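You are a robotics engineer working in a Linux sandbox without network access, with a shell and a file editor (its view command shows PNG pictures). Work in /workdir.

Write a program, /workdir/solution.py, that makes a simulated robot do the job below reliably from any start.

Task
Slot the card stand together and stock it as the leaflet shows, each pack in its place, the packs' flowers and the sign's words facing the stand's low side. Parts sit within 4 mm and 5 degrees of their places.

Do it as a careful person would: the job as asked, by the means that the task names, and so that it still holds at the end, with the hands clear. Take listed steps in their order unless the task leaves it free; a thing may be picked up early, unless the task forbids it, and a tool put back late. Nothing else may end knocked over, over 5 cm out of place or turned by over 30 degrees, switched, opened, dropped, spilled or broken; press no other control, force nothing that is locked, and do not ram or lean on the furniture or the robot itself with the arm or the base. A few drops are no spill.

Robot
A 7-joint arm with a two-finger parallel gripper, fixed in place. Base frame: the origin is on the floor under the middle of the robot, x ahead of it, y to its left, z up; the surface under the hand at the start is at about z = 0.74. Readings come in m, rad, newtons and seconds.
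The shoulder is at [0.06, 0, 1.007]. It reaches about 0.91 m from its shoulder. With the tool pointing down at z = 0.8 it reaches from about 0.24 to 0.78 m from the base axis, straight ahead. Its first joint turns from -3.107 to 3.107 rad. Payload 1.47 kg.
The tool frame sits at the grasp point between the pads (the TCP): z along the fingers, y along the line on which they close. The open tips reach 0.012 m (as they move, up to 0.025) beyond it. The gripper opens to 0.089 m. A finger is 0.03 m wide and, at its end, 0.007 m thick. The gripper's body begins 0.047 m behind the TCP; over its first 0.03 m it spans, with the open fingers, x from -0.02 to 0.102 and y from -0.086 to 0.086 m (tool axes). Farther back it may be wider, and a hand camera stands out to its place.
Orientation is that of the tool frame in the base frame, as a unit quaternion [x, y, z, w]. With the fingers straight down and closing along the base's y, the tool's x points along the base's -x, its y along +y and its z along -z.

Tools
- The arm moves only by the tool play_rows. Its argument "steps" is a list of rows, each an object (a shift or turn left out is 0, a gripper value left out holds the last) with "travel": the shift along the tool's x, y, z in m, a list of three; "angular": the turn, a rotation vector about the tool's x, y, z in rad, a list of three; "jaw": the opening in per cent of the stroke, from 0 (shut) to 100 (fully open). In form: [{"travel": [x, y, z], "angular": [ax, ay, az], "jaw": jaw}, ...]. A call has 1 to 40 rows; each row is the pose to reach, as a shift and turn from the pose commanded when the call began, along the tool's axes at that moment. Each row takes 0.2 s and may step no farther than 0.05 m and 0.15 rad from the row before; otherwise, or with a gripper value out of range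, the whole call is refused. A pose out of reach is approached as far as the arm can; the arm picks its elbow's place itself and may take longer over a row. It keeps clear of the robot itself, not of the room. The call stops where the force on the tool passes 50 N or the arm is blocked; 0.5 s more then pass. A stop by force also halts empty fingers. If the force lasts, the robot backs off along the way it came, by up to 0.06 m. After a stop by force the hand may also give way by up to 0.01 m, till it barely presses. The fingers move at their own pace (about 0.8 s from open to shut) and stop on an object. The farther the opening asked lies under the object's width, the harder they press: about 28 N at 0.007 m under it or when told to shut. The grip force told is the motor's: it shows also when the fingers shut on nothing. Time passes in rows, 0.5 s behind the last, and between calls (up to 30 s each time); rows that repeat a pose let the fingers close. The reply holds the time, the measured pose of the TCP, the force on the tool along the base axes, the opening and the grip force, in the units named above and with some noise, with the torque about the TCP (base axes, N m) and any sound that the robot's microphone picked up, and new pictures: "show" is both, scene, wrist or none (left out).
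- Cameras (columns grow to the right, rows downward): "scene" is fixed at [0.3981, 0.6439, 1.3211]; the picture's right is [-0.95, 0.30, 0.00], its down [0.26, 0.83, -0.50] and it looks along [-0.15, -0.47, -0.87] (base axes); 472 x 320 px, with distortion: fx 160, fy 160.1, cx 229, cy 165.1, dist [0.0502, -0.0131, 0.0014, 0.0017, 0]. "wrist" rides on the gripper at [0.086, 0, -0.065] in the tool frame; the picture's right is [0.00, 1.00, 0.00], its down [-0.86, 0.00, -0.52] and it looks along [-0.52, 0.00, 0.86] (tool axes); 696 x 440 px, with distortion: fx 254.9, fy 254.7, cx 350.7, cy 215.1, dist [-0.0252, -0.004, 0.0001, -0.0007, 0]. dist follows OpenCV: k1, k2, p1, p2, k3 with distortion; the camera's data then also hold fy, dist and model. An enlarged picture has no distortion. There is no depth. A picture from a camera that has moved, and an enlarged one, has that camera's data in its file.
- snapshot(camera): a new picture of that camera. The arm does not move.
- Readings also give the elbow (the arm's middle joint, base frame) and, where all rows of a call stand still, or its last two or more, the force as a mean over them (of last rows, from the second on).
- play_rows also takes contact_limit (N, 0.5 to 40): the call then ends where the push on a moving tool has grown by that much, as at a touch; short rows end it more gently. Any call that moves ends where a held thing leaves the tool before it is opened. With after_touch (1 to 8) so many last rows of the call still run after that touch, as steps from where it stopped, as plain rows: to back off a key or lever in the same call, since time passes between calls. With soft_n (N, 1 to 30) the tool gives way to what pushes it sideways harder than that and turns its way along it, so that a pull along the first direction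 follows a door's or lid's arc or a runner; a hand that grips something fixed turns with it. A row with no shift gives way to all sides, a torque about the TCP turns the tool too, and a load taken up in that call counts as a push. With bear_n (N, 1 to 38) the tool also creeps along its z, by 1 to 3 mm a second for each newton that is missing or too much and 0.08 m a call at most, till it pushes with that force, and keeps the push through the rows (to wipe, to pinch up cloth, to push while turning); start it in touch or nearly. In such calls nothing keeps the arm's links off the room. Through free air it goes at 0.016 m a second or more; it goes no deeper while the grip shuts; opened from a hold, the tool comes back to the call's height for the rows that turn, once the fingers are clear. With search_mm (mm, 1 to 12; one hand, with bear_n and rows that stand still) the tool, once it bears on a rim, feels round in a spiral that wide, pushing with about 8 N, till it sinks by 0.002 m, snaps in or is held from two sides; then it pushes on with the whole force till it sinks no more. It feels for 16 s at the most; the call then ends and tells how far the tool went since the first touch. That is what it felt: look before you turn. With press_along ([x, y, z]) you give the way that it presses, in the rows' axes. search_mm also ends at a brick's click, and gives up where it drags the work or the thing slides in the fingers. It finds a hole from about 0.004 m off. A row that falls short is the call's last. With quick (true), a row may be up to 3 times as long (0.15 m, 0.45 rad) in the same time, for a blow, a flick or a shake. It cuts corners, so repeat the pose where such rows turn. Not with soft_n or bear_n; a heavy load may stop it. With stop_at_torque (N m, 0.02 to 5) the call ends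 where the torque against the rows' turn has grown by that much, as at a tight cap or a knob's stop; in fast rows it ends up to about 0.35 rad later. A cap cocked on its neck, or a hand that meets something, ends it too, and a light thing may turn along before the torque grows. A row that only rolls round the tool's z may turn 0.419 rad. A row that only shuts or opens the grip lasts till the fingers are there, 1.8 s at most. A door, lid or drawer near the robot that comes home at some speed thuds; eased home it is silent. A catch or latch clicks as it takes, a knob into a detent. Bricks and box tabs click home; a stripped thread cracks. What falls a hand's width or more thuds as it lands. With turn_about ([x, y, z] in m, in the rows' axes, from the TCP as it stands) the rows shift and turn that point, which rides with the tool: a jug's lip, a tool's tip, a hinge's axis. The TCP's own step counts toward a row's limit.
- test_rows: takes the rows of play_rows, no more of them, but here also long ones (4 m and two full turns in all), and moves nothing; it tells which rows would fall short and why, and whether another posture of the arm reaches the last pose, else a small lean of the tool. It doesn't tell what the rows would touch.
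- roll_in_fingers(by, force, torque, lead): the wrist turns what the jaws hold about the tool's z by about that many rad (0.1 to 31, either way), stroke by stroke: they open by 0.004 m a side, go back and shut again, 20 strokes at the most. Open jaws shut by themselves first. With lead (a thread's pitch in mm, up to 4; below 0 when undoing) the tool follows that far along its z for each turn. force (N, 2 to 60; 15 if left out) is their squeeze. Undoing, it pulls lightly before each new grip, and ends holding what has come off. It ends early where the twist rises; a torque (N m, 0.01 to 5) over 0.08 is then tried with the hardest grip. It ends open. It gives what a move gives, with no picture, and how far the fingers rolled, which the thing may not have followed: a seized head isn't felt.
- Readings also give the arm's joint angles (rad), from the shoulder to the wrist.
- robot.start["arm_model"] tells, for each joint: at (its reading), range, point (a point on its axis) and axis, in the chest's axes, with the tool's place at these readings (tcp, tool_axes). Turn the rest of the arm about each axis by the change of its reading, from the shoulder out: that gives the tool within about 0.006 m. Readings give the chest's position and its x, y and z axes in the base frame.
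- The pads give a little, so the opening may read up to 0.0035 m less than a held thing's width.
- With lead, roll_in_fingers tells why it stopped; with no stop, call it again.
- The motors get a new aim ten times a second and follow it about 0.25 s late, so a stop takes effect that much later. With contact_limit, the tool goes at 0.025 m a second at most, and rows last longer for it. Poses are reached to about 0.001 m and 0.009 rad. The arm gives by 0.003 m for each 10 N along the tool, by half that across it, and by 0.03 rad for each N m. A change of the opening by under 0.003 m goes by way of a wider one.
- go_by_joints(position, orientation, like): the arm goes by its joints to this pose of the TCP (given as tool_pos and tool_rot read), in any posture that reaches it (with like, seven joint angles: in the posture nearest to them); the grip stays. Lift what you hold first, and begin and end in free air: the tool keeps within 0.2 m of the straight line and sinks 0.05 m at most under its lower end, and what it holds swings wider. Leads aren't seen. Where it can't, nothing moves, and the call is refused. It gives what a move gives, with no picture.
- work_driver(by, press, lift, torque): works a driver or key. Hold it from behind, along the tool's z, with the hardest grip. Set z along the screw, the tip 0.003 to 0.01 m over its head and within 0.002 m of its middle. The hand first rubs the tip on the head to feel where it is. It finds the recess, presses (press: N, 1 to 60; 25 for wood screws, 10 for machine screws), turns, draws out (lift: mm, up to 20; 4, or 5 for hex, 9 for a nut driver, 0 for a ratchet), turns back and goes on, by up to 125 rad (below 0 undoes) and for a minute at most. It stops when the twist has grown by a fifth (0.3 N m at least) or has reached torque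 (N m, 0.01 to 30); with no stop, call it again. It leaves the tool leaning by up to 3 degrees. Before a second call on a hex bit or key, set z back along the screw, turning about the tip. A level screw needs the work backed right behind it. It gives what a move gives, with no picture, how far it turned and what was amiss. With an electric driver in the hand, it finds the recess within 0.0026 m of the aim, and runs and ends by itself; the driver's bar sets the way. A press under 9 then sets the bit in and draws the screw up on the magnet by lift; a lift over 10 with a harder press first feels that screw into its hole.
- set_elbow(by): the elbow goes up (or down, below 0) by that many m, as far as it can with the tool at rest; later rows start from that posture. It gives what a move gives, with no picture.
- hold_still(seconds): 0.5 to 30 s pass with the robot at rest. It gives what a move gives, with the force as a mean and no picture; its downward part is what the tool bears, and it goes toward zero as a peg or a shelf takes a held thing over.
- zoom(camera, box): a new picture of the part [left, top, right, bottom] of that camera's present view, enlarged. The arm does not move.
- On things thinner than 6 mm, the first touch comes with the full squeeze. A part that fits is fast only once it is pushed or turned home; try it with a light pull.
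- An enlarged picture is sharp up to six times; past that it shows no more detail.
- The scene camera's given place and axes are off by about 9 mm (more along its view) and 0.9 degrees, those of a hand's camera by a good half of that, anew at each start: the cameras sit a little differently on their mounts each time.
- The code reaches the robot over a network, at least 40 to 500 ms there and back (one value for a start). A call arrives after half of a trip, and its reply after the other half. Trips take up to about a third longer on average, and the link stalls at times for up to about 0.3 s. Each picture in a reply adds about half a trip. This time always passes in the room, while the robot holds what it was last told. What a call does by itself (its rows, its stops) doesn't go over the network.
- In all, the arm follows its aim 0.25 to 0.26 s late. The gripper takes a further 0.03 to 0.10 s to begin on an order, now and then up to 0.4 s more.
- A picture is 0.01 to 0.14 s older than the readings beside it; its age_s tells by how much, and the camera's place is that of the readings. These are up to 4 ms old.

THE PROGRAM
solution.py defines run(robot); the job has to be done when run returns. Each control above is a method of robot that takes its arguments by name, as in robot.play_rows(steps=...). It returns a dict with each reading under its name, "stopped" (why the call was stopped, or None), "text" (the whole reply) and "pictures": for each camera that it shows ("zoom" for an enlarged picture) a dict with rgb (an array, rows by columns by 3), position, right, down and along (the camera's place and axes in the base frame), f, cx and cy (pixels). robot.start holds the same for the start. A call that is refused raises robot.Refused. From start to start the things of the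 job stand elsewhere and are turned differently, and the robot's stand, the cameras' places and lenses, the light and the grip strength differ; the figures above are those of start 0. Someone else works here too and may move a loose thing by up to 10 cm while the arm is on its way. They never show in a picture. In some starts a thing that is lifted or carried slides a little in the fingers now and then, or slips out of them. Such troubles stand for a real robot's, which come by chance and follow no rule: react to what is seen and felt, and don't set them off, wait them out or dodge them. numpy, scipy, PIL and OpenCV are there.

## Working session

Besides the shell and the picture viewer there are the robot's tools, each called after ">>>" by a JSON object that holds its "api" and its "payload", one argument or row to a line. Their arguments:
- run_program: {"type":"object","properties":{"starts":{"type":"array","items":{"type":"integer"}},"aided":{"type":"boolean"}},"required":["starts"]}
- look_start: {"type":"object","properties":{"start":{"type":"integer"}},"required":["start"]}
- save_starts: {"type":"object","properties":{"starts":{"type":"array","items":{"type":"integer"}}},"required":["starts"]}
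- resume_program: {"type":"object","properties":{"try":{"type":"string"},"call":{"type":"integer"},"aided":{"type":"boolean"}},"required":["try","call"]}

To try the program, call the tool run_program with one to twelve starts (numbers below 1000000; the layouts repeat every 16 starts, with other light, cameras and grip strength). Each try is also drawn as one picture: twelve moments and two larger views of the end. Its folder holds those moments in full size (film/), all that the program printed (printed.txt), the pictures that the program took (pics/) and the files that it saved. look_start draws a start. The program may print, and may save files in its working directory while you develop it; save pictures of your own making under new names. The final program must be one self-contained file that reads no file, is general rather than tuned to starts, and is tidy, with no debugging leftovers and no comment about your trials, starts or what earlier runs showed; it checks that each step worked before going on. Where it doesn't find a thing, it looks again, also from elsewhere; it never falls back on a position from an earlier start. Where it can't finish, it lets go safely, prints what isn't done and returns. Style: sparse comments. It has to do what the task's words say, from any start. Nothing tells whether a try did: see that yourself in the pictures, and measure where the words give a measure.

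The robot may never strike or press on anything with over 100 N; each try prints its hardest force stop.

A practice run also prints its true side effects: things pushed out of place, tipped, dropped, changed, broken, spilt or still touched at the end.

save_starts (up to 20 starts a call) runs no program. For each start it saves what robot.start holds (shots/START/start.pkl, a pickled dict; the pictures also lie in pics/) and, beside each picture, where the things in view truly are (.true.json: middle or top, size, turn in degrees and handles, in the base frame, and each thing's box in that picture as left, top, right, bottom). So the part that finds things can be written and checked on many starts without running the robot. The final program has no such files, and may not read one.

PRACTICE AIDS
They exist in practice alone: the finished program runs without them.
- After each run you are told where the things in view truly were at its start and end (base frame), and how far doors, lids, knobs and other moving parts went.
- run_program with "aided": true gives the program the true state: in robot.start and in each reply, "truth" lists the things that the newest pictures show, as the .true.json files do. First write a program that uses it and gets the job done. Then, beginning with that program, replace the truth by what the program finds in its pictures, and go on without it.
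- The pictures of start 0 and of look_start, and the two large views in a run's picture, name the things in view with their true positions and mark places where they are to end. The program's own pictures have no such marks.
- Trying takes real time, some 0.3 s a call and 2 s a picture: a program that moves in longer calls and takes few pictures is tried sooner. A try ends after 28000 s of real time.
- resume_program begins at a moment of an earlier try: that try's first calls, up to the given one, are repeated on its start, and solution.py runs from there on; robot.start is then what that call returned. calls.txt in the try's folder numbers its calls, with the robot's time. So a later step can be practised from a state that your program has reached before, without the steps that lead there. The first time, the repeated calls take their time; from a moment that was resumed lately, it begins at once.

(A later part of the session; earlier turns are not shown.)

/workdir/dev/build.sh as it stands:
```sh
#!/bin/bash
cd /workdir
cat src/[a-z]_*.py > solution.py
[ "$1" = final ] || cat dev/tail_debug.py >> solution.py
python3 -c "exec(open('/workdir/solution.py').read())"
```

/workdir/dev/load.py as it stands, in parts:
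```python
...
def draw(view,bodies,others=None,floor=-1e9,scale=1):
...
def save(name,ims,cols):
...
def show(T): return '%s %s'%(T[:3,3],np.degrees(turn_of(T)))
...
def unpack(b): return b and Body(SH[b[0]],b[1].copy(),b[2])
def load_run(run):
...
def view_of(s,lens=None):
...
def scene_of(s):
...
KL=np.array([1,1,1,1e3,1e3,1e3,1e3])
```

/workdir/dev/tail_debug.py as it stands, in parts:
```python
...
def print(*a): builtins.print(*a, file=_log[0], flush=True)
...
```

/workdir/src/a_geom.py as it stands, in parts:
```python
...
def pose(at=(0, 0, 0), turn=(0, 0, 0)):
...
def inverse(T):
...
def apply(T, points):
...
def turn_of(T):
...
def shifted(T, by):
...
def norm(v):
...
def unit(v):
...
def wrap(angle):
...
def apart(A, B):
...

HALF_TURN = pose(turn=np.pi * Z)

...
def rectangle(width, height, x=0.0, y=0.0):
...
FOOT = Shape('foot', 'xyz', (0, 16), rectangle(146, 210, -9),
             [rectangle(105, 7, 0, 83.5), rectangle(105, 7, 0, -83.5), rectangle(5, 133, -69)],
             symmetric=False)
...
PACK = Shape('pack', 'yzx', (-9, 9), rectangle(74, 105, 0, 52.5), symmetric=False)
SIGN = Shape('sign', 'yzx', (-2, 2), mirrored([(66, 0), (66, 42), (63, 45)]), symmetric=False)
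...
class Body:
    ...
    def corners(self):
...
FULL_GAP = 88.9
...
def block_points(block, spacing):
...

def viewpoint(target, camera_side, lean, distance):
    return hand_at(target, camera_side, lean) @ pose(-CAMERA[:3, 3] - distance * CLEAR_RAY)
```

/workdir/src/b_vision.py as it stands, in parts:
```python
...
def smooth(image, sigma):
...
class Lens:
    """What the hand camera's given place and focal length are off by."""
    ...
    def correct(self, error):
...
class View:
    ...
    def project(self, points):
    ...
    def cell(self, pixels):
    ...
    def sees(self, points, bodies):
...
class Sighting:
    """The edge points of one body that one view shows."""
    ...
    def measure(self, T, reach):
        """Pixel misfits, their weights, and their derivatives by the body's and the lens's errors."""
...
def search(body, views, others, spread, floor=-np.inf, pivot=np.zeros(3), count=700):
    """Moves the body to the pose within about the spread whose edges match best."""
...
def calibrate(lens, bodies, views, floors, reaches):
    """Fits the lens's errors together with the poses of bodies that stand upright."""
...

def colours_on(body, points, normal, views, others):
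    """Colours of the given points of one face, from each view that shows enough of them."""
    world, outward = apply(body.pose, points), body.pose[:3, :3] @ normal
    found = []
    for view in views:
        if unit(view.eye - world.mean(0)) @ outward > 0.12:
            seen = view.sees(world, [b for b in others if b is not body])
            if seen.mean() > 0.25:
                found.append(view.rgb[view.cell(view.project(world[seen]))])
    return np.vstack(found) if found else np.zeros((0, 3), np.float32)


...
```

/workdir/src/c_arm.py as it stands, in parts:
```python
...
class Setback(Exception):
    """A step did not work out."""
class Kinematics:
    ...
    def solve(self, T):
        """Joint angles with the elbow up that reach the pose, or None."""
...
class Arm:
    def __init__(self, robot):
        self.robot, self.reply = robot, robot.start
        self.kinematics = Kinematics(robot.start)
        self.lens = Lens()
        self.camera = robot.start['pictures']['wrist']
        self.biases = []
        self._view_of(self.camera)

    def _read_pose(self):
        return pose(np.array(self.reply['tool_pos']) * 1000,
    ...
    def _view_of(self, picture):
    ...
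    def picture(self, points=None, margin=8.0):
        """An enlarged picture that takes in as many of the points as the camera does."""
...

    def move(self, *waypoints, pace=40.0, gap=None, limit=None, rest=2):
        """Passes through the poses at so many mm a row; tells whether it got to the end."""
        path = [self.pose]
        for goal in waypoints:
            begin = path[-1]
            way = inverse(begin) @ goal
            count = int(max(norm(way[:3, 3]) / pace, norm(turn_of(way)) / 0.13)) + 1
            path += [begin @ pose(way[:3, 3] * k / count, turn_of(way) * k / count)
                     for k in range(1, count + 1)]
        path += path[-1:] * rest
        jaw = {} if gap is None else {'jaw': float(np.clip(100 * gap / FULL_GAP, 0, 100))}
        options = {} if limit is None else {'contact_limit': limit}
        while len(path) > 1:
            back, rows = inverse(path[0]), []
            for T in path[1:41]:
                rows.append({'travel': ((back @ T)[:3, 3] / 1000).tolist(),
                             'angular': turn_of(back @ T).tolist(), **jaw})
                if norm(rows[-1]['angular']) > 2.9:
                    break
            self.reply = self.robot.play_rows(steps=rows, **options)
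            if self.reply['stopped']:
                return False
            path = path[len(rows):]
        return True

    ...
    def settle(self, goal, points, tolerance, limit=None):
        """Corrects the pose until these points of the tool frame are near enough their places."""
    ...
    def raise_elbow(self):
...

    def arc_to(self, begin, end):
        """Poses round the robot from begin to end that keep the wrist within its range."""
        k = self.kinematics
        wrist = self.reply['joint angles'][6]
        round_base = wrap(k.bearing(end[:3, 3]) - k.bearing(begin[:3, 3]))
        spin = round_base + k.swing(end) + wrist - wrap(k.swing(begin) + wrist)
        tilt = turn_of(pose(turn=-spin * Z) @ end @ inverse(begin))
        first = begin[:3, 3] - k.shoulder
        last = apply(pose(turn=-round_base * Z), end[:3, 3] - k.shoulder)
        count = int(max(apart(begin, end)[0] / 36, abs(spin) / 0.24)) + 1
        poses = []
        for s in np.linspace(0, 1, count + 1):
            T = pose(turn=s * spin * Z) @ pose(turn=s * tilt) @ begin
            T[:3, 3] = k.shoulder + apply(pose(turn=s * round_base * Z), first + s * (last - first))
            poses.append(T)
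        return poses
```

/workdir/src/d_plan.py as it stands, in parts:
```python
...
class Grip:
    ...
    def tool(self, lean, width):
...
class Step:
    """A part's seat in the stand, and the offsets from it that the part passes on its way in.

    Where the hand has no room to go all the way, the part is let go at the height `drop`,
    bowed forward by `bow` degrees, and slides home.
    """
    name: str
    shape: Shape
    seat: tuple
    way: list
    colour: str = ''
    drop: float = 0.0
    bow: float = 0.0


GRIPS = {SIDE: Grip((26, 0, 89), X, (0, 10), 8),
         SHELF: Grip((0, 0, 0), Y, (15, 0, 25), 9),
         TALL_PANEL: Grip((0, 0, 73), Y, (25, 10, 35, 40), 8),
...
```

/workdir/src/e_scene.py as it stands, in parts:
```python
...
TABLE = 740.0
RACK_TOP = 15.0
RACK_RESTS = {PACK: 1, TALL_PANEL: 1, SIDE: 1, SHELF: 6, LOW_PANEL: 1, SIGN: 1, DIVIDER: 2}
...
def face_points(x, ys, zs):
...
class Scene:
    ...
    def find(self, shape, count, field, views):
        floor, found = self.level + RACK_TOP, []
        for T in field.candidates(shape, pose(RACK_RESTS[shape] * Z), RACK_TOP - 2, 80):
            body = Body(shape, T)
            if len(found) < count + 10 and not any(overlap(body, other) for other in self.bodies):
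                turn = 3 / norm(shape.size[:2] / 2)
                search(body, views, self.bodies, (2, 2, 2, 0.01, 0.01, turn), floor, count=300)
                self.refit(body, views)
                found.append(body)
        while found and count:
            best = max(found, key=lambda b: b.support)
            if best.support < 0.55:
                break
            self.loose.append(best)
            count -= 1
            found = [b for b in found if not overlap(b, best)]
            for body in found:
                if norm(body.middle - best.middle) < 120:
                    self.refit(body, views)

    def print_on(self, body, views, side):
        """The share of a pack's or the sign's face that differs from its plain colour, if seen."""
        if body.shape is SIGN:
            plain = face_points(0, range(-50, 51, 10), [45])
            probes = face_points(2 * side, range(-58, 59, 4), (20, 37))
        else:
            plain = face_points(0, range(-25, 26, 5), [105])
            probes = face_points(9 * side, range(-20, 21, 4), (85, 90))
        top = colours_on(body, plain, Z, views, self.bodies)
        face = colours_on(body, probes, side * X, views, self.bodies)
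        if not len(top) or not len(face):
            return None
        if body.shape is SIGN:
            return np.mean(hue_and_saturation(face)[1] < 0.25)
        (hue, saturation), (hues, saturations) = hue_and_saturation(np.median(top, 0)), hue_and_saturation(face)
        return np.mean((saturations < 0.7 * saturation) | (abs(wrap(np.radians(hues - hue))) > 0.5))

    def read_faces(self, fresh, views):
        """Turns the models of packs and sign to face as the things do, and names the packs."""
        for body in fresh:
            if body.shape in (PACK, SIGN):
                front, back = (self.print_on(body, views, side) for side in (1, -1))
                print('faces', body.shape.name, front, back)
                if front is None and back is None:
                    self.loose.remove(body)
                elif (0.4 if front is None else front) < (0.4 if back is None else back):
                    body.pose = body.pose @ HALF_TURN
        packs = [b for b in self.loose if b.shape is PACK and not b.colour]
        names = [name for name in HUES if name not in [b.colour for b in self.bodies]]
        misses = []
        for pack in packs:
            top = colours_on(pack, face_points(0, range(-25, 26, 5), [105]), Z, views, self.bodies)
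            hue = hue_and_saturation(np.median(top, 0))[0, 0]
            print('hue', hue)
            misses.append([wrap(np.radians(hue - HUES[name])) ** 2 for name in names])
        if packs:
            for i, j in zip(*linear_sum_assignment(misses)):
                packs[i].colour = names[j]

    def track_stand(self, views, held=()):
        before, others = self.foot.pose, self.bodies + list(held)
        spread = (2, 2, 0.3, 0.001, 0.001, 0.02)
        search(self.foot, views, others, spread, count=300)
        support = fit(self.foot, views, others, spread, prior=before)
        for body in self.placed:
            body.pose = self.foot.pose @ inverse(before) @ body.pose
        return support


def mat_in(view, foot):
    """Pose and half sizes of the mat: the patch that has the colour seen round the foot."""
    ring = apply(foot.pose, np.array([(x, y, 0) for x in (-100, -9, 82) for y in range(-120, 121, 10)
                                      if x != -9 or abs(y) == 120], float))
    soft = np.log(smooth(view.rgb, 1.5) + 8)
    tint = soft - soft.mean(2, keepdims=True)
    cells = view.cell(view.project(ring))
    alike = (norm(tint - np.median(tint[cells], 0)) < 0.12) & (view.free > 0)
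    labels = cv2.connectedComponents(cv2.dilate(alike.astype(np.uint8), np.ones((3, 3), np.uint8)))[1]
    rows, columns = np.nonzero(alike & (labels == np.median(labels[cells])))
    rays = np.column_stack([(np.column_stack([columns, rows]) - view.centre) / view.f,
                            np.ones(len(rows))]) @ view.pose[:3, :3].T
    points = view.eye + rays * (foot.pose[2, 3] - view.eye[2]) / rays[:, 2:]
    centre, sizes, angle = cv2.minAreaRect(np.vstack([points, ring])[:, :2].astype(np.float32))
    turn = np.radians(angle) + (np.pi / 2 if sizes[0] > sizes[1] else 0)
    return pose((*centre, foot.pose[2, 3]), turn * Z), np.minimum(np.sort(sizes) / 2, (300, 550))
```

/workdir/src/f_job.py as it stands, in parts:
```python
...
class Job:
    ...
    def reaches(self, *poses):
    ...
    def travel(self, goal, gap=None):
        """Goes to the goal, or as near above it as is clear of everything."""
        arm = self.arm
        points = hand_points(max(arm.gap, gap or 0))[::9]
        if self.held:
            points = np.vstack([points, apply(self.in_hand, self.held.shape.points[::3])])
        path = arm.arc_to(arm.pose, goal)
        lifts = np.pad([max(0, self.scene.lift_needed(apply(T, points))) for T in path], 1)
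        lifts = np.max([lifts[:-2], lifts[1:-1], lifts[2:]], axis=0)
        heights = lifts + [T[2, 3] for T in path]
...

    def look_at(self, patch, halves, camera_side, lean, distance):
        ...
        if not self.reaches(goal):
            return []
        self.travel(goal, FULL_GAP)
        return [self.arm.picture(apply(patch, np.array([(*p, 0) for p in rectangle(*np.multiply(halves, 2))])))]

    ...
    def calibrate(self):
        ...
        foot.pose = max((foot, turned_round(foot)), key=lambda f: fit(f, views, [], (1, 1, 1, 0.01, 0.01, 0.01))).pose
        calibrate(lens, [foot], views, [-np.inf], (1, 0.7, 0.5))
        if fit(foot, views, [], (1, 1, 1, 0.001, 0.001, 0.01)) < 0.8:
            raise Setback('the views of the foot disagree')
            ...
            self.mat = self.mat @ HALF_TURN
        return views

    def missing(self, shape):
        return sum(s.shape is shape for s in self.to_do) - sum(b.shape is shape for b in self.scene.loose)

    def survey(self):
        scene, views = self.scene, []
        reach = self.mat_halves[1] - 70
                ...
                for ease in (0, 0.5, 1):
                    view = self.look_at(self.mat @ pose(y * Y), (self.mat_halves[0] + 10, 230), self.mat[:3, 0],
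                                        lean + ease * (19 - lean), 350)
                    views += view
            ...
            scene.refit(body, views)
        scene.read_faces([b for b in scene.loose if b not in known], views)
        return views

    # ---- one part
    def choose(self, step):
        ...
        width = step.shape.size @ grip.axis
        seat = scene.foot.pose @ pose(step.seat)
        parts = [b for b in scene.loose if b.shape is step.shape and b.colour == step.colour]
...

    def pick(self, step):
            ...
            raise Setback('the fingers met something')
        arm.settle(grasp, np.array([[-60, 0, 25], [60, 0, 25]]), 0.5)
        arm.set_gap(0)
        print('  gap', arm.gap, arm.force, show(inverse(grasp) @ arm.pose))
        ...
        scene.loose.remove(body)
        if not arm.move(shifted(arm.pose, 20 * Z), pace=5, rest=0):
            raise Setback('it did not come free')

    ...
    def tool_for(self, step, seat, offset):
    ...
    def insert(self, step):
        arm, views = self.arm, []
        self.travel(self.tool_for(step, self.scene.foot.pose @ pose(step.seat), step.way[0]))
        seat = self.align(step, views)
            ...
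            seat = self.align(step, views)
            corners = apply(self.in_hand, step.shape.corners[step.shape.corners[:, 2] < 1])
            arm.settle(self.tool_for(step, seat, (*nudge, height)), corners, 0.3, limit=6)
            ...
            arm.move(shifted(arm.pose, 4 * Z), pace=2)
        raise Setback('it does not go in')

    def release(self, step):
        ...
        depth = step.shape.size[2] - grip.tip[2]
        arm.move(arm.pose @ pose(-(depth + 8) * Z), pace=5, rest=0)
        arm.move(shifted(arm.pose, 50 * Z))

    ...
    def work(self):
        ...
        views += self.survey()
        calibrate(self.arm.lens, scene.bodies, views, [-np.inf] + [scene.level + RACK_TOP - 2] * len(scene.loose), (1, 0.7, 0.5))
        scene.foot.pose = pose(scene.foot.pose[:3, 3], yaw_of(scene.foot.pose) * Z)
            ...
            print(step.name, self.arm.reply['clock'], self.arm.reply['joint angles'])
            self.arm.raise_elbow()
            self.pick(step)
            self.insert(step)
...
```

View /tmp/m.png

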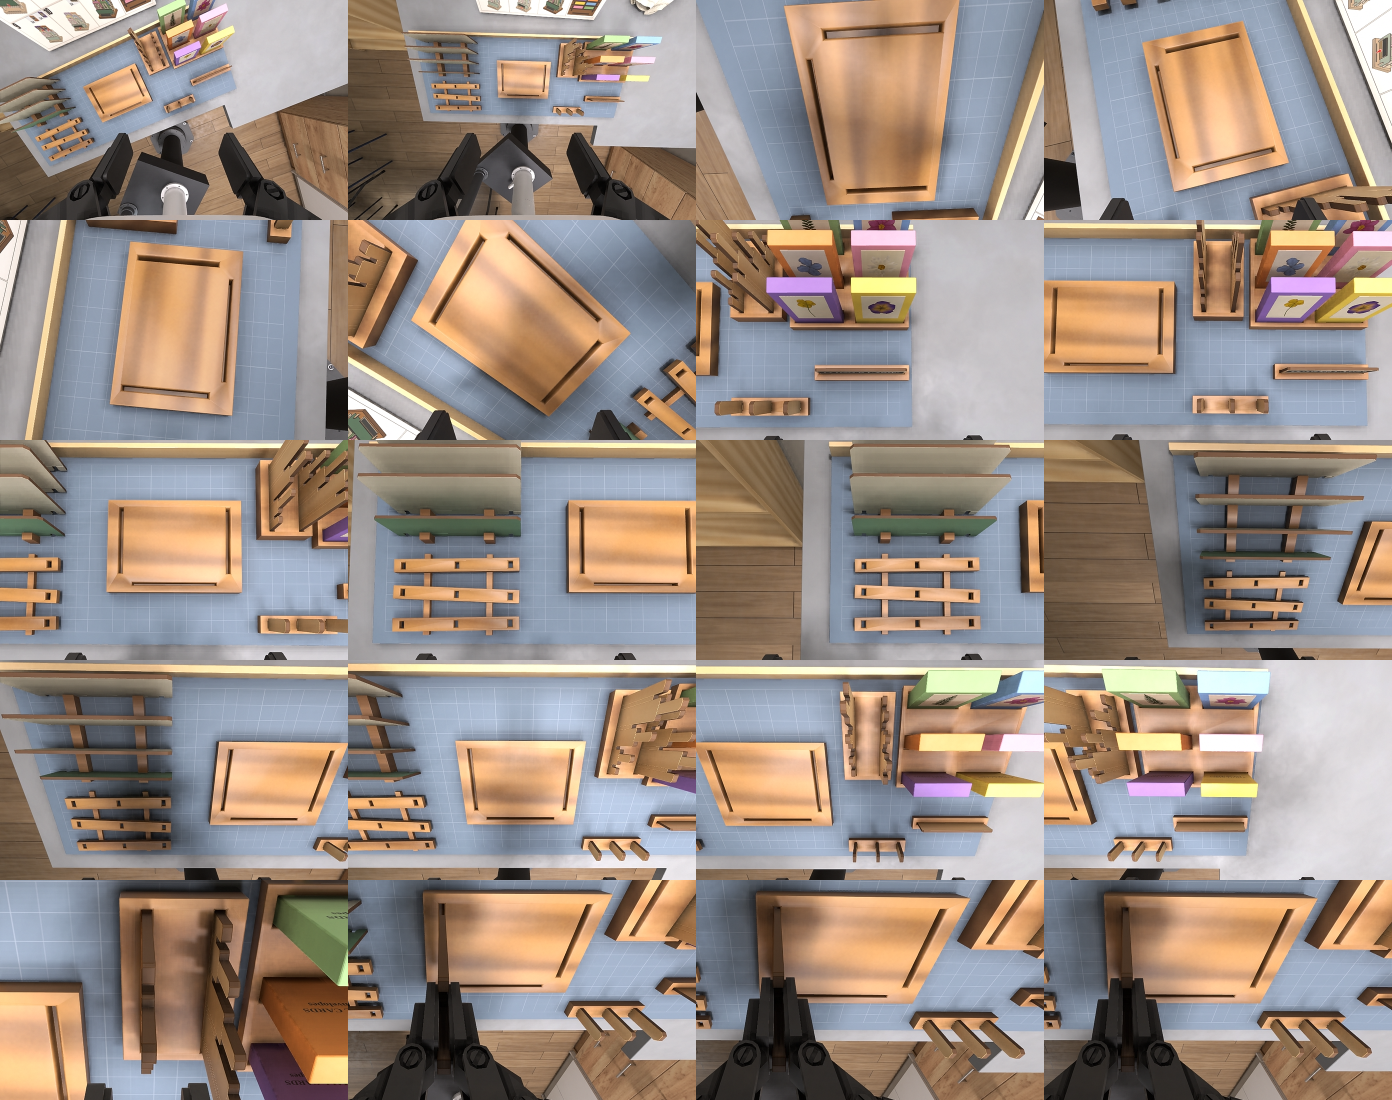

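```bash
cd /workdir && cat > /tmp/t7.py <<'EOF'
exec(open('/workdir/dev/load.py').read())
sets=[]
S=load_run('008*'); lens=Lens(); lens.correct(S[-1]['lens']); sets.append((lens,[view_of(s,lens) for s in S[:17]],S[17]['foot'][1]))
for s,e,F in ((10,[-4.07,0,-9.78,-2.81,6.13,-7.21,.36],pose((457.98,-80.51,751.4))),(4,[ 0.09,-7.43,-3.75,-1.86,-4.72,-2.56,1.81],pose((449.93,266.28,751.19),Z*np.pi/4)),(6,[3.09,-6.27,14.81,-0.21,-3.8,0.76,0.12],pose((416.33,443.19,750.69),Z*np.pi/4))):
    rec,truth,b=pickle.load(open('/workdir/runs/007_start%d/data.pkl'%s,'rb'))
    lens=Lens(); lens.correct(e/KL); sets.append((lens,[View(p,g,lens) for n,p,g in rec],F))
for lens,V,T0 in sets:
    x=np.r_[lens.error,np.zeros(9)]
    def warp(P,x):
        Q=P.copy(); Q[:,2]=16-(16-P[:,2])*(1+x[13]/16); Q[:,0]=-9+(P[:,0]+9)*(1+x[14]/146); Q[:,1]*=1+x[15]/210; return Q
    for it,reach in enumerate((2,2,1.5,1.5,1,1,1)):
        D=[]; T=T0@pose(x[7:10],x[10:13]); lens.correct(x[:7])
        for v in V:
            s=Sighting(Body(FOOT,T),v,[],-1e9); k=s.weights==1; s.points,s.tangents,s.weights=s.points[k],s.tangents[k],s.weights[k]
            if len(s.points)<20: continue
            P=s.points; s.points=warp(P,x)
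            mis,w,sl,h=s.measure(T,reach)
            px=v.project(apply(T,s.points)); n=unit(v.project(apply(T,s.points+s.tangents))-px)[:,::-1]*(1,-1)
            D.append((v,P,px+n*mis[:,None],n,np.sqrt(w)))
        def res(x):
            lens.correct(x[:7]); T=T0@pose(x[7:10],x[10:13])
            return np.concatenate([((v.project(apply(T,warp(P,x)))-px)*n).sum(1)*w for v,P,px,n,w in D])
        r=least_squares(res,x,x_scale='jac'); x=r.x
    print(x[:7]*KL,show(T0@pose(x[7:10],x[10:13])),x[13:],np.sqrt(np.mean(r.fun**2)))
EOF
python3 /tmp/t7.py
```

```text
[-1.59 -1.49  1.59 -4.57  3.04  2.42  1.15] [413.9  372.11 751.19] [ 0.   -0.06 45.  ] [ 1.46 -0.26 -0.28] 0.23381404079337179
[ -4.05   0.18 -10.05  -2.32   6.01  -7.1    0.76] [458.   -80.52 751.39] [-0.01 -0.05  0.05] [-0.02  0.2   0.2 ] 0.18814905719623043
[ 0.04 -7.21 -4.14 -1.42 -4.37 -3.05  2.36] [449.85 266.31 751.15] [-0.03 -0.18 45.02] [0.21 0.16 0.18] 0.21954706988512845
[ 2.71 -6.81 15.48 -2.05 -2.16 -0.1  -2.41] [416.19 443.18 750.89] [ 0.06 -0.2  44.98] [ 1.52 -0.39 -0.43] 0.23163233605150463
```

```bash
cd /workdir && cat > dev/ed.py <<'EOF'
import re
class F:
    def __init__(s,n):
        import glob
        s.p=glob.glob('/workdir/src/%s*.py'%n)[0]; s.t=open(s.p).read()
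    def r(s,a,b):
        assert s.t.count(a)==1,(s.t.count(a),a); s.t=s.t.replace(a,b); s.w(); return s
    def between(s,a,b,new):
        i=s.t.index(a); j=s.t.index(b,i+1) if b else len(s.t); s.t=s.t[:i]+new+s.t[j:]; s.w(); return s
    def w(s): open(s.p,'w').write(s.t)
EOF
python3 - <<'EOF'
exec(open('/workdir/dev/ed.py').read())
a=F('a')
a.r('''HALF_TURN =''','''def between(A, B, share):
    way = inverse(A) @ B
    return A @ pose(way[:3, 3] * share, turn_of(way) * share)


HALF_TURN =''')
c=F('c')
c.r('''        self._view_of(self.camera)
''','''        self._view_of(self.camera)
        self.aim = self.pose
''')
c.between('    def move(','    def arc_to','''    def _note_aim(self, aim):
        """The joints move in steps, so single readings scatter round the commanded pose."""
        distance, angle = apart(aim, self.pose)
        self.aim = between(aim, self.pose, 0.3 if distance < 4 and angle < 0.02 else 1.0)

    def move(self, *waypoints, pace=40.0, gap=None, limit=None, rest=2):
        """Passes through the poses at so many mm a row; tells whether it got to the end."""
        path = [self.aim]
        for goal in waypoints:
            count = int(max(np.divide(apart(path[-1], goal), (pace, 0.13)))) + 1
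            path += [between(path[-1], goal, k / count) for k in range(1, count + 1)]
        path += path[-1:] * rest
        jaw = {} if gap is None else {'jaw': float(np.clip(100 * gap / FULL_GAP, 0, 100))}
        options = {} if limit is None else {'contact_limit': limit}
        while len(path) > 1:
            back, rows = inverse(path[0]), []
            for T in path[1:41]:
                rows.append({'travel': ((back @ T)[:3, 3] / 1000).tolist(),
                             'angular': turn_of(back @ T).tolist(), **jaw})
                if norm(rows[-1]['angular']) > 2.9:
                    break
            self.reply = self.robot.play_rows(steps=rows, **options)
            if self.reply['stopped']:
                passed = [between(a, b, k / 8) for a, b in zip(path, path[1:]) for k in range(9)]
                self._note_aim(min(passed, key=lambda T: np.dot(apart(T, self.pose), (1, 100))))
                return False
            path = path[len(rows):]
        self._note_aim(path[0])
        return True

    def set_gap(self, gap):
        self.move(gap=gap, rest=2)

    def take_posture(self, goal):
        joints = self.kinematics.solve(goal)
        if joints is None:
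            return False
        try:
            self.reply = self.robot.go_by_joints(
                position=(goal[:3, 3] / 1000).tolist(), like=joints.tolist(),
                orientation=Rotation.from_matrix(goal[:3, :3]).as_quat().tolist())
        except self.robot.Refused:
            return False
        self._note_aim(goal)
        return not self.reply['stopped']

''')
b=F('b')
b.between('def colours_on',None,'''def colours_on(body, points, normal, view, others):
    """Colours of those points of one face that the view shows and does not overexpose."""
    world = apply(body.pose, points)
    seen = view.sees(world, [b for b in others if b is not body])
    seen &= unit(view.eye - world) @ body.pose[:3, :3] @ normal > 0.12
    colours = view.rgb[view.cell(view.project(world[seen]))]
    return colours[colours.max(1) < 250]


def tint_of(rgb):
    """Colour without brightness, as a complex number whose angle is the hue."""
    return np.log(rgb + 8) @ np.exp(2j * np.pi / 3 * np.arange(3))
''')
e=F('e')
e.r("RACK_TOP = 15.0","RACK_TOP = 13.0")
e.r("RACK_TOP - 2, 80","RACK_TOP, 80")
e.between('    def print_on','    def track_stand','''    def print_on(self, body, views, side):
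        """The share of probes on one face that show a pack's window or the sign's field, if seen."""
        if body.shape is SIGN:
            plain, normal = face_points(0, range(-50, 51, 10), [45]), Z
            probes = face_points(2 * side, range(-58, 59, 4), (20, 37))
        else:
            plain, normal = face_points(9 * side, (-32, 32), range(70, 101, 5)), side * X
            probes = face_points(9 * side, range(-20, 21, 4), (85, 90))
        differs = []
        for view in views:
            ground = colours_on(body, plain, normal, view, self.bodies)
            if len(ground) > 2:
                tint = tint_of(np.median(ground, 0))
                differs += list(abs(tint_of(colours_on(body, probes, side * X, view, self.bodies)) - tint)
                                > 0.45 * abs(tint))
        return np.mean(differs) if len(differs) > 10 else None

    def hue_of(self, pack, views):
        rim = np.arange(70, 101, 5)
        patches = [(face_points(0, range(-25, 26, 5), [105]), Z)]
        for side in (1, -1):
            patches += [(face_points(9 * side, (-32, 32), rim), side * X), (face_points(0, [37 * side], rim), side * Y)]
        return np.angle(sum(tint_of(colours_on(pack, *patch, view, self.bodies)).sum()
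                            for patch in patches for view in views))

    def read_faces(self, fresh, views):
        """Turns the models of packs and sign to face as the things do, and names the packs."""
        for body in fresh:
            if body.shape in (PACK, SIGN):
                front, back = (self.print_on(body, views, side) for side in (1, -1))
                print('faces', body.shape.name, front, back)
                if front is None and back is None:
                    self.loose.remove(body)
                elif (0.4 if front is None else front) < (0.4 if back is None else back):
                    body.pose = body.pose @ HALF_TURN
        packs = [b for b in self.loose if b.shape is PACK and not b.colour]
        names = [name for name in HUES if name not in [b.colour for b in self.bodies]]
        hues = [self.hue_of(pack, views) for pack in packs]
        print('hues', np.degrees(hues))
        misses = wrap(np.subtract.outer(hues, np.radians([HUES[name] for name in names]))) ** 2
        for i, j in zip(*linear_sum_assignment(misses)):
            packs[i].colour = names[j]

''')
e.r('''    soft = np.log(smooth(view.rgb, 1.5) + 8)
    tint = soft - soft.mean(2, keepdims=True)
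    cells = view.cell(view.project(ring))
    alike = (norm(tint - np.median(tint[cells], 0)) < 0.12) & (view.free > 0)
''','''    tint, cells = tint_of(smooth(view.rgb, 1.5)), view.cell(view.project(ring))
    alike = (abs(tint - tint_of(np.median(view.rgb[cells], 0))) < 0.15) & (view.free > 0)
''')
e.r("search(self.foot, views, others, spread, count=300)","search(self.foot, views, others, spread, self.level + 3, count=300)")
e.r("fit(self.foot, views, others, spread, prior=before)","fit(self.foot, views, others, spread, self.level + 3, prior=before)")
d=F('d')
d.r('''    bow: float = 0.0
''','''    bow: float = 0.0

    def seat_on(self, foot):
        return foot.pose @ pose(self.seat + SLOT_FLOOR * Z)
''')
d.r("GRIPS = {","SLOT_FLOOR = 2.5\nGRIPS = {")
f=F('f')
f.t=f.t.replace("self.scene.foot.pose @ pose(step.seat)","step.seat_on(self.scene.foot)").replace("scene.foot.pose @ pose(step.seat)","step.seat_on(scene.foot)").replace("RACK_TOP - 2","RACK_TOP")
f.r('''        path = arm.arc_to(arm.pose, goal)
''','''        elif abs(arm.reply['joint angles'][2]) > 0.6:
            top = max(b.corners[:, 2].max() for b in self.scene.bodies)
            high = shifted(arm.aim, max(0, max(top, self.scene.level + 140) + 100 - arm.aim[2, 3]) * Z)
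            if self.reaches(high) and arm.move(high, rest=0):
                arm.take_posture(high)
        path = arm.arc_to(arm.aim, goal)
''')
f.r('''        return [self.arm.picture(apply(patch, np.array([(*p, 0) for p in rectangle(*np.multiply(halves, 2))])))]''',
'''        x, y = halves
        return [self.arm.picture(apply(patch, block_points(((-x, x), (-y, y), (0, height)), 9999)))]''')
f.r("camera_side, lean, distance):\n        goal","camera_side, lean, distance, height=20):\n        goal")
f.r("calibrate(lens, [foot], views, [-np.inf], (1, 0.7, 0.5))\n        if","if")
f.r('''    def survey(self):
        scene, views = self.scene, []''','''    def survey(self):
        views = []''')
f.r("(self.mat_halves[0] + 10, 230)","(self.mat_halves[0] + 5, 170)")
f.r("(19 - lean), 350)","(19 - lean), 370, 110)")
f.r('''                        break
        field =''','''                        break
        return views

    def find_parts(self, views):
        scene = self.scene
        field =''')
f.r('''not in known], views)
        return views
''','''not in known], views)
''')
f.r('''        arm.settle(grasp, np.array([[-60, 0, 25], [60, 0, 25]]), 0.5)
''','')
f.r("shifted(arm.pose, 20 * Z)","shifted(arm.aim, 20 * Z)")
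f.between("            corners = apply(self.in_hand","        raise Setback('it does not go in')",'''            goals = [self.tool_for(step, seat, (*nudge, z)) for z in (height - 1, step.drop or -3)]
            arm.move(*goals, pace=1.5, limit=9, rest=1)
            height = (inverse(seat) @ arm.pose @ self.in_hand)[2, 3]
            print('  down', show(inverse(seat) @ arm.pose @ self.in_hand), arm.force, str(arm.reply['stopped'])[:18])
            if height < step.drop + 1.5:
                return
            height += 5
            arm.move(shifted(arm.aim, 5 * Z), pace=2)
''')
f.r("arm.move(arm.pose @ pose(-(depth","arm.move(arm.aim @ pose(-(depth")
f.r("shifted(arm.pose, 50 * Z)","shifted(arm.aim, 50 * Z)")
f.r('''        calibrate(self.arm.lens, scene.bodies, views, [-np.inf] +''','''        calibrate(self.arm.lens, [scene.foot], views, [scene.level + 3], (3, 2, 2, 1.5, 1, 1, 0.7))
        print('lens', self.arm.lens.error * [1, 1, 1, 1e3, 1e3, 1e3, 1e3], show(scene.foot.pose))
        self.find_parts(views)
        calibrate(self.arm.lens, scene.bodies, views, [scene.level + 3] +''')
f.r("            self.arm.raise_elbow()\n","")
EOF
dev/build.sh
```

```text
(no output)
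```

>>> {"api": "run_program", "payload": {
  "starts": [0,6,10],
  "aided": true
}}

```text
start 0: the program ran to its end; ended at 21 s after 10 calls; force stops 0; side effects: none; picture: runs/010_start0/film.png
truly, at the start (base frame, m): stepped side middle [0.571, 0.313, 0.819], turned 45.0 degrees; stepped side middle [0.603, 0.281, 0.819], turned -135.0 degrees; low panel middle [0.226, 0.58, 0.782], turned -45.0 degrees; tall panel middle [0.252, 0.606, 0.797], turned -45.0 degrees; tall panel middle [0.279, 0.632, 0.797], turned -45.0 degrees; tall panel middle [0.305, 0.658, 0.797], turned -45.0 degrees; stand shelf middle [0.189, 0.542, 0.761], turned -44.0 degrees; divider middle [0.429, 0.174, 0.782], turned 45.0 degrees; stand shelf middle [0.156, 0.51, 0.761], turned -47.0 degrees; divider middle [0.46, 0.142, 0.782], turned 45.0 degrees; stand shelf middle [0.124, 0.477, 0.761], turned -44.0 degrees; divider middle [0.492, 0.11, 0.782], turned 45.0 degrees; pink card pack middle [0.721, 0.159, 0.804], turned -45.0 degrees; green card pack middle [0.692, 0.265, 0.804], turned -45.0 degrees; yellow card pack middle [0.682, 0.12, 0.804], turned -45.0 degrees; blue card pack middle [0.759, 0.198, 0.804], turned -45.0 degrees
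truly, at the end (base frame, m): stepped side middle [0.571, 0.313, 0.819], turned 45.0 degrees; stepped side middle [0.603, 0.281, 0.819], turned -135.0 degrees; low panel middle [0.226, 0.58, 0.782], turned -45.0 degrees; tall panel middle [0.252, 0.606, 0.797], turned -45.0 degrees; tall panel middle [0.279, 0.632, 0.797], turned -45.0 degrees; tall panel middle [0.305, 0.658, 0.797], turned -45.0 degrees; stand shelf middle [0.189, 0.542, 0.761], turned -44.0 degrees; divider middle [0.429, 0.174, 0.782], turned 45.0 degrees; stand shelf middle [0.156, 0.51, 0.761], turned -47.0 degrees; divider middle [0.46, 0.142, 0.782], turned 45.0 degrees; stand shelf middle [0.124, 0.477, 0.761], turned -44.0 degrees; divider middle [0.492, 0.11, 0.782], turned 45.0 degrees; pink card pack middle [0.721, 0.159, 0.804], turned -45.0 degrees; green card pack middle [0.692, 0.265, 0.804], turned -45.0 degrees; yellow card pack middle [0.682, 0.12, 0.804], turned -45.0 degrees; blue card pack middle [0.759, 0.198, 0.804], turned -45.0 degrees
^^^^^^^^^^^^^^^^^^^^^^^^
  File "solution.py", line 997, in look_at
    self.travel(goal, FULL_GAP)
    ~~~~~~~~~~~^^^^^^^^^^^^^^^^
  File "solution.py", line 991, in travel
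    raise Setback(f"the arm did not get there ({arm.reply['stopped']})")
<run_path>.Setback: the arm did not get there (None)

left ['left side', 'right side', 'front shelf'] real 22 cpu 3

start 6: the program ran to its end; ended at 200 s after 111 calls; force stops 0; side effects: card stand shelf2 is still touched; picture: runs/010_start6/film.png
truly, at the start (base frame, m): stepped side middle [0.571, 0.384, 0.819], turned 45.0 degrees; stepped side middle [0.603, 0.351, 0.819], turned -135.0 degrees; low panel middle [0.226, 0.651, 0.782], turned -45.0 degrees; tall panel middle [0.252, 0.677, 0.797], turned -45.0 degrees; tall panel middle [0.279, 0.703, 0.797], turned -45.0 degrees; tall panel middle [0.305, 0.729, 0.797], turned -45.0 degrees; stand shelf middle [0.189, 0.613, 0.761], turned -44.0 degrees; divider middle [0.429, 0.245, 0.782], turned 45.0 degrees; stand shelf middle [0.156, 0.581, 0.761], turned -47.0 degrees; divider middle [0.46, 0.213, 0.782], turned 45.0 degrees; stand shelf middle [0.124, 0.548, 0.761], turned -44.0 degrees; divider middle [0.492, 0.181, 0.782], turned 45.0 degrees; pink card pack middle [0.721, 0.23, 0.804], turned -45.0 degrees; green card pack middle [0.692, 0.336, 0.804], turned -45.0 degrees; yellow card pack middle [0.682, 0.191, 0.804], turned -45.0 degrees; blue card pack middle [0.759, 0.269, 0.804], turned -45.0 degrees
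truly, at the end (base frame, m): stepped side middle [0.354, 0.504, 0.82], turned 45.0 degrees; stepped side middle [0.473, 0.386, 0.827], turned 45.0 degrees; low panel middle [0.226, 0.651, 0.782], turned -45.0 degrees; tall panel middle [0.252, 0.677, 0.797], turned -45.0 degrees; tall panel middle [0.279, 0.703, 0.797], turned -45.0 degrees; tall panel middle [0.305, 0.729, 0.797], turned -45.0 degrees; stand shelf middle [0.189, 0.613, 0.761], turned -44.0 degrees; stand shelf middle [0.156, 0.581, 0.761], turned -47.0 degrees; stand shelf middle [0.395, 0.426, 0.842], turned -45.0 degrees; pink card pack middle [0.721, 0.23, 0.804], turned -45.0 degrees; green card pack middle [0.692, 0.336, 0.804], turned -45.0 degrees; yellow card pack middle [0.682, 0.191, 0.804], turned -45.0 degrees; blue card pack middle [0.759, 0.269, 0.804], turned -45.0 degrees; purple card pack middle [0.614, 0.258, 0.804], turned -45.0 degrees; orange card pack middle [0.653, 0.297, 0.804], turned -45.0 degrees; stand foot middle [0.407, 0.439, 0.758], turned -45.0 degrees
^^^^^^^^^^
  File "solution.py", line 1220, in run
    Job(robot).work()
    ~~~~~~~~~~~~~~~^^
  File "solution.py", line 1213, in work
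    self.insert(step)
    ~~~~~~~~~~~^^^^^^
  File "solution.py", line 1170, in insert
    raise Setback('it does not go in')
<run_path>.Setback: it does not go in

left ['front shelf', 'middle shelf', 'back shelf'] real 270 cpu 22

start 10: the program ran to its end; ended at 41 s after 16 calls; force stops 0; side effects: none; picture: runs/010_start10/film.png
truly, at the start (base frame, m): stepped side middle [0.525, -0.232, 0.819], turned 0.0 degrees; stepped side middle [0.525, -0.278, 0.819], turned 180.0 degrees; low panel middle [0.47, 0.2, 0.782], turned -90.0 degrees; tall panel middle [0.507, 0.2, 0.797], turned -90.0 degrees; tall panel middle [0.544, 0.2, 0.797], turned -90.0 degrees; tall panel middle [0.581, 0.2, 0.797], turned -90.0 degrees; stand shelf middle [0.417, 0.2, 0.761], turned -89.0 degrees; divider middle [0.326, -0.23, 0.782], turned 0.0 degrees; stand shelf middle [0.371, 0.2, 0.761], turned -92.0 degrees; divider middle [0.326, -0.275, 0.782], turned 0.0 degrees; stand shelf middle [0.325, 0.2, 0.761], turned -89.0 degrees; divider middle [0.326, -0.32, 0.782], turned 0.0 degrees; pink card pack middle [0.522, -0.447, 0.804], turned -90.0 degrees; green card pack middle [0.577, -0.352, 0.804], turned -90.0 degrees; yellow card pack middle [0.467, -0.447, 0.804], turned -90.0 degrees; blue card pack middle [0.577, -0.447, 0.804], turned -90.0 degrees
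truly, at the end (base frame, m): stepped side middle [0.525, -0.232, 0.819], turned 0.0 degrees; stepped side middle [0.525, -0.278, 0.819], turned 180.0 degrees; low panel middle [0.47, 0.2, 0.782], turned -90.0 degrees; tall panel middle [0.507, 0.2, 0.797], turned -90.0 degrees; tall panel middle [0.544, 0.2, 0.797], turned -90.0 degrees; tall panel middle [0.581, 0.2, 0.797], turned -90.0 degrees; stand shelf middle [0.417, 0.2, 0.761], turned -89.0 degrees; divider middle [0.326, -0.23, 0.782], turned 0.0 degrees; stand shelf middle [0.371, 0.2, 0.761], turned -92.0 degrees; divider middle [0.326, -0.275, 0.782], turned 0.0 degrees; stand shelf middle [0.325, 0.2, 0.761], turned -89.0 degrees; divider middle [0.326, -0.32, 0.782], turned 0.0 degrees; pink card pack middle [0.522, -0.447, 0.804], turned -90.0 degrees; green card pack middle [0.577, -0.352, 0.804], turned -90.0 degrees; yellow card pack middle [0.467, -0.447, 0.804], turned -90.0 degrees; blue card pack middle [0.577, -0.447, 0.804], turned -90.0 degrees
* (19 - lean), 370, 110)
  File "solution.py", line 997, in look_at
    self.travel(goal, FULL_GAP)
    ~~~~~~~~~~~^^^^^^^^^^^^^^^^
  File "solution.py", line 991, in travel
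    raise Setback(f"the arm did not get there ({arm.reply['stopped']})")
<run_path>.Setback: the arm did not get there (None)

left ['left side', 'right side', 'front shelf'] real 36 cpu 3
```

```bash
cd /workdir; grep -v '^    ' runs/010_start0/log.txt | head -90 | cut -c1-170
```

```text
Traceback (most recent call last):
  File "solution.py", line 1252, in run
  File "solution.py", line 1220, in run
  File "solution.py", line 1198, in work
  File "solution.py", line 1030, in calibrate
  File "solution.py", line 997, in look_at
  File "solution.py", line 991, in travel
<run_path>.Setback: the arm did not get there (None)
```

```bash
cd /workdir && cat > dev/rep.sh <<'EOF'
#!/bin/bash
sed -n "$2,$3p" /workdir/runs/$1/replies.txt | sed -E "s/'(clock|tool_pos|force|finger_gap|grip_force|joint angles|stopped)': //g; s/None,? ?//g; s/[',]//g; s/play_rows/pr/; s/_new_picture picture//; s/the force on the tool changed.*got//" | cut -c1-${4:-200}
EOF
chmod +x dev/rep.sh; dev/rep.sh 010_start0 1 12; dev/rep.sh 010_start10 8 20;  grep -v '^    ' runs/010_start6/log.txt | head -90 | cut -c1-170
```

```text
1 go_by_joints [work find_foot take_posture] 0 {3.4 [0.4505 0.1588 1.0834] [-0.2 0.2 -0.1] 0.0889 0.1 [0.405 -0.494 -0.016 2.306 -0.012 0.944 0.01] } []
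2 pr [find_foot set_gap move] 2 {4.4 [0.4504 0.1588 1.0836] [0.4 0.7 -0.1] 0.0889 0.1 [0.405 -0.494 -0.016 2.306 -0.012 0.944 0.009] } []
3 zoom [find_foot ] 0 {} []
4 pr [look_at travel move] 9 {9.0 [0.3716 0.3269 1.1368] [0.2 -0.4 0.4] 0.0889 0.1 [0.599 -0.311 0.173 1.955 0.068 1.21 -0.051] } []
5 zoom [look_at ] 0 {} []
6 pr [look_at travel move] 17 {13.1 [0.4203 0.3515 0.9275] [0.4 0.6 0.2] 0.0889 0.1 [0.661 0.15 0.115 1.977 -0.019 1.014 -1.525] } []
7 zoom [look_at ] 0 {} []
8 pr [look_at travel move] 11 {16.0 [0.4793 0.2477 0.8995] [-0.1 -0.3 0.1] 0.0889 0.0 [0.236 0.29 0.003 1.97 0.744 1.244 -2.251] } []
9 zoom [look_at ] 0 {} []
10 pr [look_at travel move] 27 {21.0 [0.3564 0.4118 0.926] [-0.2 0.3 0.0] 0.0889 0.1 [-0.525 -0.81 1.576 2.313 0.368 0.534 0.901] } ["out of reach approached as far as the arm can: row 20 (row 20: the
8 pr [look_at travel move] 2 {16.6 [0.4408 -0.1004 0.9805] [-1.0 0.3 0.2] 0.0885 0.0 [0.463 -0.339 -0.651 2.272 -0.22 1.148 -1.36] } []
9 go_by_joints [look_at travel take_posture] 0 {18.4 [0.4423 -0.1002 0.981] [-0.4 -0.1 0.5] 0.0885 0.1 [-0.251 -0.26 -0.005 2.272 0.0 1.126 -1.543] } []
10 pr [look_at travel move] 13 {21.8 [0.383 -0.2039 0.8858] [-0.5 -0.5 0.2] 0.0885 0.1 [-0.438 0.065 -0.487 2.304 0.717 1.251 -2.421] } []
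11 zoom [look_at ] 0 {} []
12 pr [look_at travel move] 27 {28.5 [0.4659 0.0556 0.9238] [-0.3 0.7 0.9] 0.0885 0.1 [0.087 0.688 0.559 1.58 2.34 -1.548 -0.545] } []
13 zoom [look_at ] 0 {} []
14 pr [look_at travel move] 13 {32.4 [0.4966 -0.0589 0.8766] [-0.3 -0.9 0.0] 0.0885 0.0 [-0.354 0.71 0.466 1.428 2.749 -1.288 -0.243] } []
15 zoom [look_at ] 0 {} []
16 pr [look_at travel move] 29 {40.5 [0.3238 -0.4124 0.9935] [-0.2 -0.9 0.7] 0.0885 0.0 [-1.922 1.609 2.227 1.798 1.639 -1.651 -3.063] } [out of reach approached as far as the arm can: row 26 (row 26:
lens [ 2.99 -6.31 13.88 -0.79 -2.36 -3.75  0.64] [416.09 443.37 751.21] [ 0.08 -0.03 45.18] [-11.94  -0.45   0.01] [-0.06  0.06 -0.04] [157.73 423.02]
lens [ 3.09 -6.43 14.01 -1.   -3.46 -1.13  1.27] [416.13 443.34 750.99] [ 0.04 -0.08 45.01]
faces pack 0.0 1.0
faces pack 0.0 1.0
faces pack None 0.9696969696969697
faces pack None 1.0
faces pack None 0.972972972972973
faces pack None 1.0
faces sign None None
hues [ -66.87   51.11   35.21   -8.12   79.82 -155.46]
lens [ 2.85 -6.25 14.06 -0.61 -2.81 -0.62  0.52] [416.16 443.32 751.13] [ 0.    0.   45.01]
  pack purple 0.88 [  10.12 -272.65    0.93] [ -0.29   0.53 179.41]
  pack yellow 0.91 [  10.07 -366.39    1.21] [   0.28    0.35 -179.94]
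  pack orange 0.91 [  63.95 -272.26    1.11] [  0.77   0.26 179.63]
  pack pink 0.95 [  64.21 -367.17    1.05] [  0.48   0.08 179.98]
  pack green 0.93 [ 120.21 -272.29    1.23] [   0.16   -0.23 -179.74]
  pack blue 0.95 [ 120.48 -367.      0.96] [   0.38    0.12 -179.73]
  tall panel  0.97 [ 50.03 280.08   1.9 ] [ 0.02 -0.   -0.02]
  tall panel  0.96 [ 87.22 280.02   2.06] [-0.02 -0.13 -0.01]
  tall panel  0.95 [124.27 280.11   2.36] [ 0.13 -0.14 -0.  ]
  side  0.91 [  67.91 -198.07    1.88] [   0.13   -0.03 -179.98]
  side  0.91 [  67.9  -152.03    1.97] [ 0.03 -0.02 -0.06]
  shelf  0.99 [-40.1  280.05   5.89] [-0.13  0.01  1.  ]
  shelf  0.98 [-86.25 280.06   5.85] [  0.49   0.19 178.  ]
  shelf  0.98 [-132.44  280.28    5.63] [-0.14  0.27  1.06]
  low panel  0.94 [ 12.94 280.02   1.44] [ 0.   -0.07 -0.02]
  divider  0.94 [-131.05 -150.04    2.18] [-0.04 -0.13  0.04]
  divider  0.94 [-131.11 -195.16    2.28] [-0.25 -0.04 -0.08]
  divider  0.92 [-131.07 -240.24    1.98] [-0.4  -0.09 -0.39]
left side 63.1 [0.473, 0.497, -0.278, 1.185, 0.169, 1.419, -0.578]
  look 0.94 [ 0.44 -0.23 -0.06] [-0.1  -0.11  0.03]
  gap 5.8999999999999995 [ 0.1 -0.3  0.2] [0.1  0.58 0.45] [-0.19  0.05  0.01]
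  held 0.89 [-0.37  0.13 -0.27] [-0.02  0.17 -0.08] | slid 0.89 [-0.54  0.13 -0.43] [-0.03  0.15 -0.08]
  foot 0.96 [-0.52 -0.37 -0.01] [-0.02 -0.04  0.01]
  held 0.85 [-0.16 -0.08 -0.06] [-0.06  0.05 -0.03] | slid 0.85 [-0.21 -0.09 -0.12] [-0.07  0.04 -0.04]
  foot 0.97 [0.27 0.16 0.01] [-0.02 -0.04  0.01]
  down [ 0.33  0.62 10.51] [ 0.14 -0.26 -0.05] [-0.9  0.6 -0.2] stopped in row 13:
  held 0.86 [-0.2  -0.16  0.  ] [0.   0.08 0.15] | slid 0.88 [ 1.45 -0.2  -0.36] [-0.04 -0.69  0.13]
  foot 0.97 [ 0.11 -0.34 -0.12] [-0.02 -0.03  0.01]
  down [0.22 0.17 0.02] [ 0.09 -0.01  0.08] [-1.8  0.5  4.4] None
  foot 0.96 [-0.07 -0.05 -0.03] [-0.02 -0.02 -0.  ]
  seated 0.93 [0.12 0.32 0.04] [0.02 0.19 0.01]
right side 111.0 [1.138, 0.475, -0.147, 1.407, 0.07, 1.258, 0.201]
  look 0.93 [ 0.47 -0.28 -0.1 ] [-0.04 -0.01  0.11]
  gap 6.4 [-0.1  0.4  0.2] [ 0.58 -0.1  -0.12] [-0.05  0.13  0.17]
  held 0.79 [ 0.04 -0.1  -0.06] [-0.09 -0.25 -0.1 ] | slid 0.88 [10.26 -0.58 -2.18] [-0.37 -5.08 -0.41]
  foot 0.96 [0.04 0.24 0.  ] [ 0.01  0.   -0.04]
  held 0.8 [-0.06 -0.35  0.03] [-0.11  0.05  0.21] | slid 0.85 [ 3.82 -0.78 -0.6 ] [-0.26 -1.6   0.37]
  foot 0.97 [-0.44  0.01  0.08] [0.   0.02 0.04]
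  down [ 4.52 -0.81  1.82] [-0.15 -0.6  -0.  ] [3.9 2.9 6.2] None
  held 0.82 [-0.05 -0.1   0.14] [-0.19  0.11 -0.16] | slid 0.83 [-7.99 -0.14  2.97] [-0.2   4.53 -0.15]
  foot 0.96 [0.11 0.38 0.04] [ 0.02 -0.01 -0.02]
  down [0.58 0.34 1.32] [ 0.27  0.12 -0.12] [-0.3 -1.6  7.9] None
  foot 0.95 [ 0.31  1.16 -0.  ] [0.   0.01 0.29]
  seated 0.85 [-0.48 -1.07 -0.08] [-0.31 -0.67 -0.22]
front shelf 153.1 [0.859, 0.522, -0.159, 1.319, 0.089, 1.393, -0.093]
  look 0.97 [ 0.08 -0.49  0.15] [-0.12  0.   -0.02]
  gap 20.9 [-0.3 -0.1 -0.2] [-0.62 -0.26  0.17] [-0.03  0.04 -0.21]
  held 0.92 [-0.07 -0.08 -0.03] [ 0.02 -0.06 -0.11] | slid 0.92 [-0.04 -0.46  0.  ] [ 0.64 -0.07 -0.17]
  foot 0.96 [ 0.04 -0.36 -0.1 ] [-0.    0.   -0.06]
  held 0.87 [ 0.09  0.21 -0.02] [-0.04  0.04  0.02] | slid 0.9 [ 0.04 -1.17  1.5 ] [-2.55  0.02 -0.05]
  foot 0.96 [-0.15  0.1   0.09] [ 0.   -0.    0.01]
  down [-0.62  1.79 27.43] [ 0.09  0.16 -0.12] [ 0.2  0.9 -0.5] stopped in row 12:
  held 0.61 [0.13 0.41 0.12] [0.18 0.04 0.6 ] | slid 0.89 [-0.06 -0.96  1.2 ] [-10.44  -0.05   0.04]
  foot 0.94 [ 0.19 -0.11  0.13] [-0.   -0.    0.06]
  down [ 0.2  -0.26 30.64] [0.02 0.31 0.1 ] [-0.1 -0.2  0. ] stopped in row 10:
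  held 0.46 [ 0.12  0.03 -0.05] [-0.04  0.02  0.36] | slid 0.92 [ 0.05 -1.8   2.14] [-7.86 -0.03 -0.1 ]
  foot 0.96 [-0.02  0.03 -0.12] [ 0.01 -0.   -0.07]
  down [ 0.47  0.57 28.46] [ 0.41 -0.2   0.19] [ 0.2  0.  -0.2] stopped in row 13:
  held 0.54 [-0.08 -0.23 -0.18] [-0.22  0.02 -0.15] | slid 0.91 [-0.06 -0.63  1.69] [-10.27   0.03  -0.05]
  foot 0.95 [ 0.09  0.01 -0.05] [ 0.01  0.   -0.01]
  down [-1.01  0.9  25.97] [-0.07  0.05 -0.13] [-0.3 -0.7 -0.6] stopped in row 13:
  held 0.42 [-0.03 -0.02 -0.04] [-0.03 -0.01  0.22] | slid 0.91 [-0.03 -0.42  2.02] [-10.82  -0.04   0.12]
  foot 0.94 [-0.41  0.25 -0.13] [0.01 0.   0.02]
  down [ 0.25  1.   31.89] [-4.74 -0.11 -0.13] [-1.  -0.4  1.4] stopped in row 4: 
  held 0.93 [ 0.11 -0.16 -0.09] [-0.17  0.03 -0.07] | slid 0.93 [ 0.06 -0.55  0.77] [-0.52  0.03 -0.13]
  foot 0.93 [ 0.16  1.27 -0.16] [0.01 0.   0.07]
  down [ 1.27 -0.28 38.4 ] [-0.92 -0.36  0.06] [ 0.2 -0.9  0.6] stopped in row 4: 
Traceback (most recent call last):
  File "solution.py", line 1252, in run
  File "solution.py", line 1220, in run
  File "solution.py", line 1213, in work
  File "solution.py", line 1170, in insert
<run_path>.Setback: it does not go in
```

```bash
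cd /workdir && cat > dev/pics.py <<'EOF'
exec(open('/workdir/dev/load.py').read())
S=load_run(sys.argv[1])
if len(sys.argv)==2:
    print([(i,s['step'],s['who'],s['call']) for i,s in enumerate(S) if s['who']!='look_at']); sys.exit()
cols,scale,mark=int(sys.argv[2]),float(sys.argv[3]),int(sys.argv[4]); ims=[]
for i in map(int,sys.argv[5:]):
    s=S[i]; v=view_of(s); B=[]
    if mark:
        sc=scene_of(s); B=sc.bodies
        if s['held']: h=unpack(s['held']); h.pose=v.tool@s['in_hand']; B=B+[h]
    ims.append(draw(v,B,scale=scale))
save('/tmp/m.png',ims,cols)
EOF
python3 dev/pics.py 010_start6; python3 dev/pics.py 010_start6 2 1 0 26 27 28 29; python3 dev/mont.py /tmp/m2.png 2 0 0.9 d0/shelfA_0.png d0/shelfA_1.png d0/sideB_0.png d0/sideC_0.png
```

```text
[(0, 'left side', 'find_foot', 3), (16, 'left side', 'pick', 43), (17, 'left side', 'align', 49), (18, 'left side', 'align', 52), (19, 'left side', 'align', 55), (20, 'left side', 'check', 61), (21, 'right side', 'pick', 64), (22, 'right side', 'align', 71), (23, 'right side', 'align', 74), (24, 'right side', 'align', 77), (25, 'right side', 'check', 83), (26, 'front shelf', 'pick', 85), (27, 'front shelf', 'align', 91), (28, 'front shelf', 'align', 94), (29, 'front shelf', 'align', 97), (30, 'front shelf', 'align', 100), (31, 'front shelf', 'align', 103), (32, 'front shelf', 'align', 106), (33, 'front shelf', 'align', 109)]
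```

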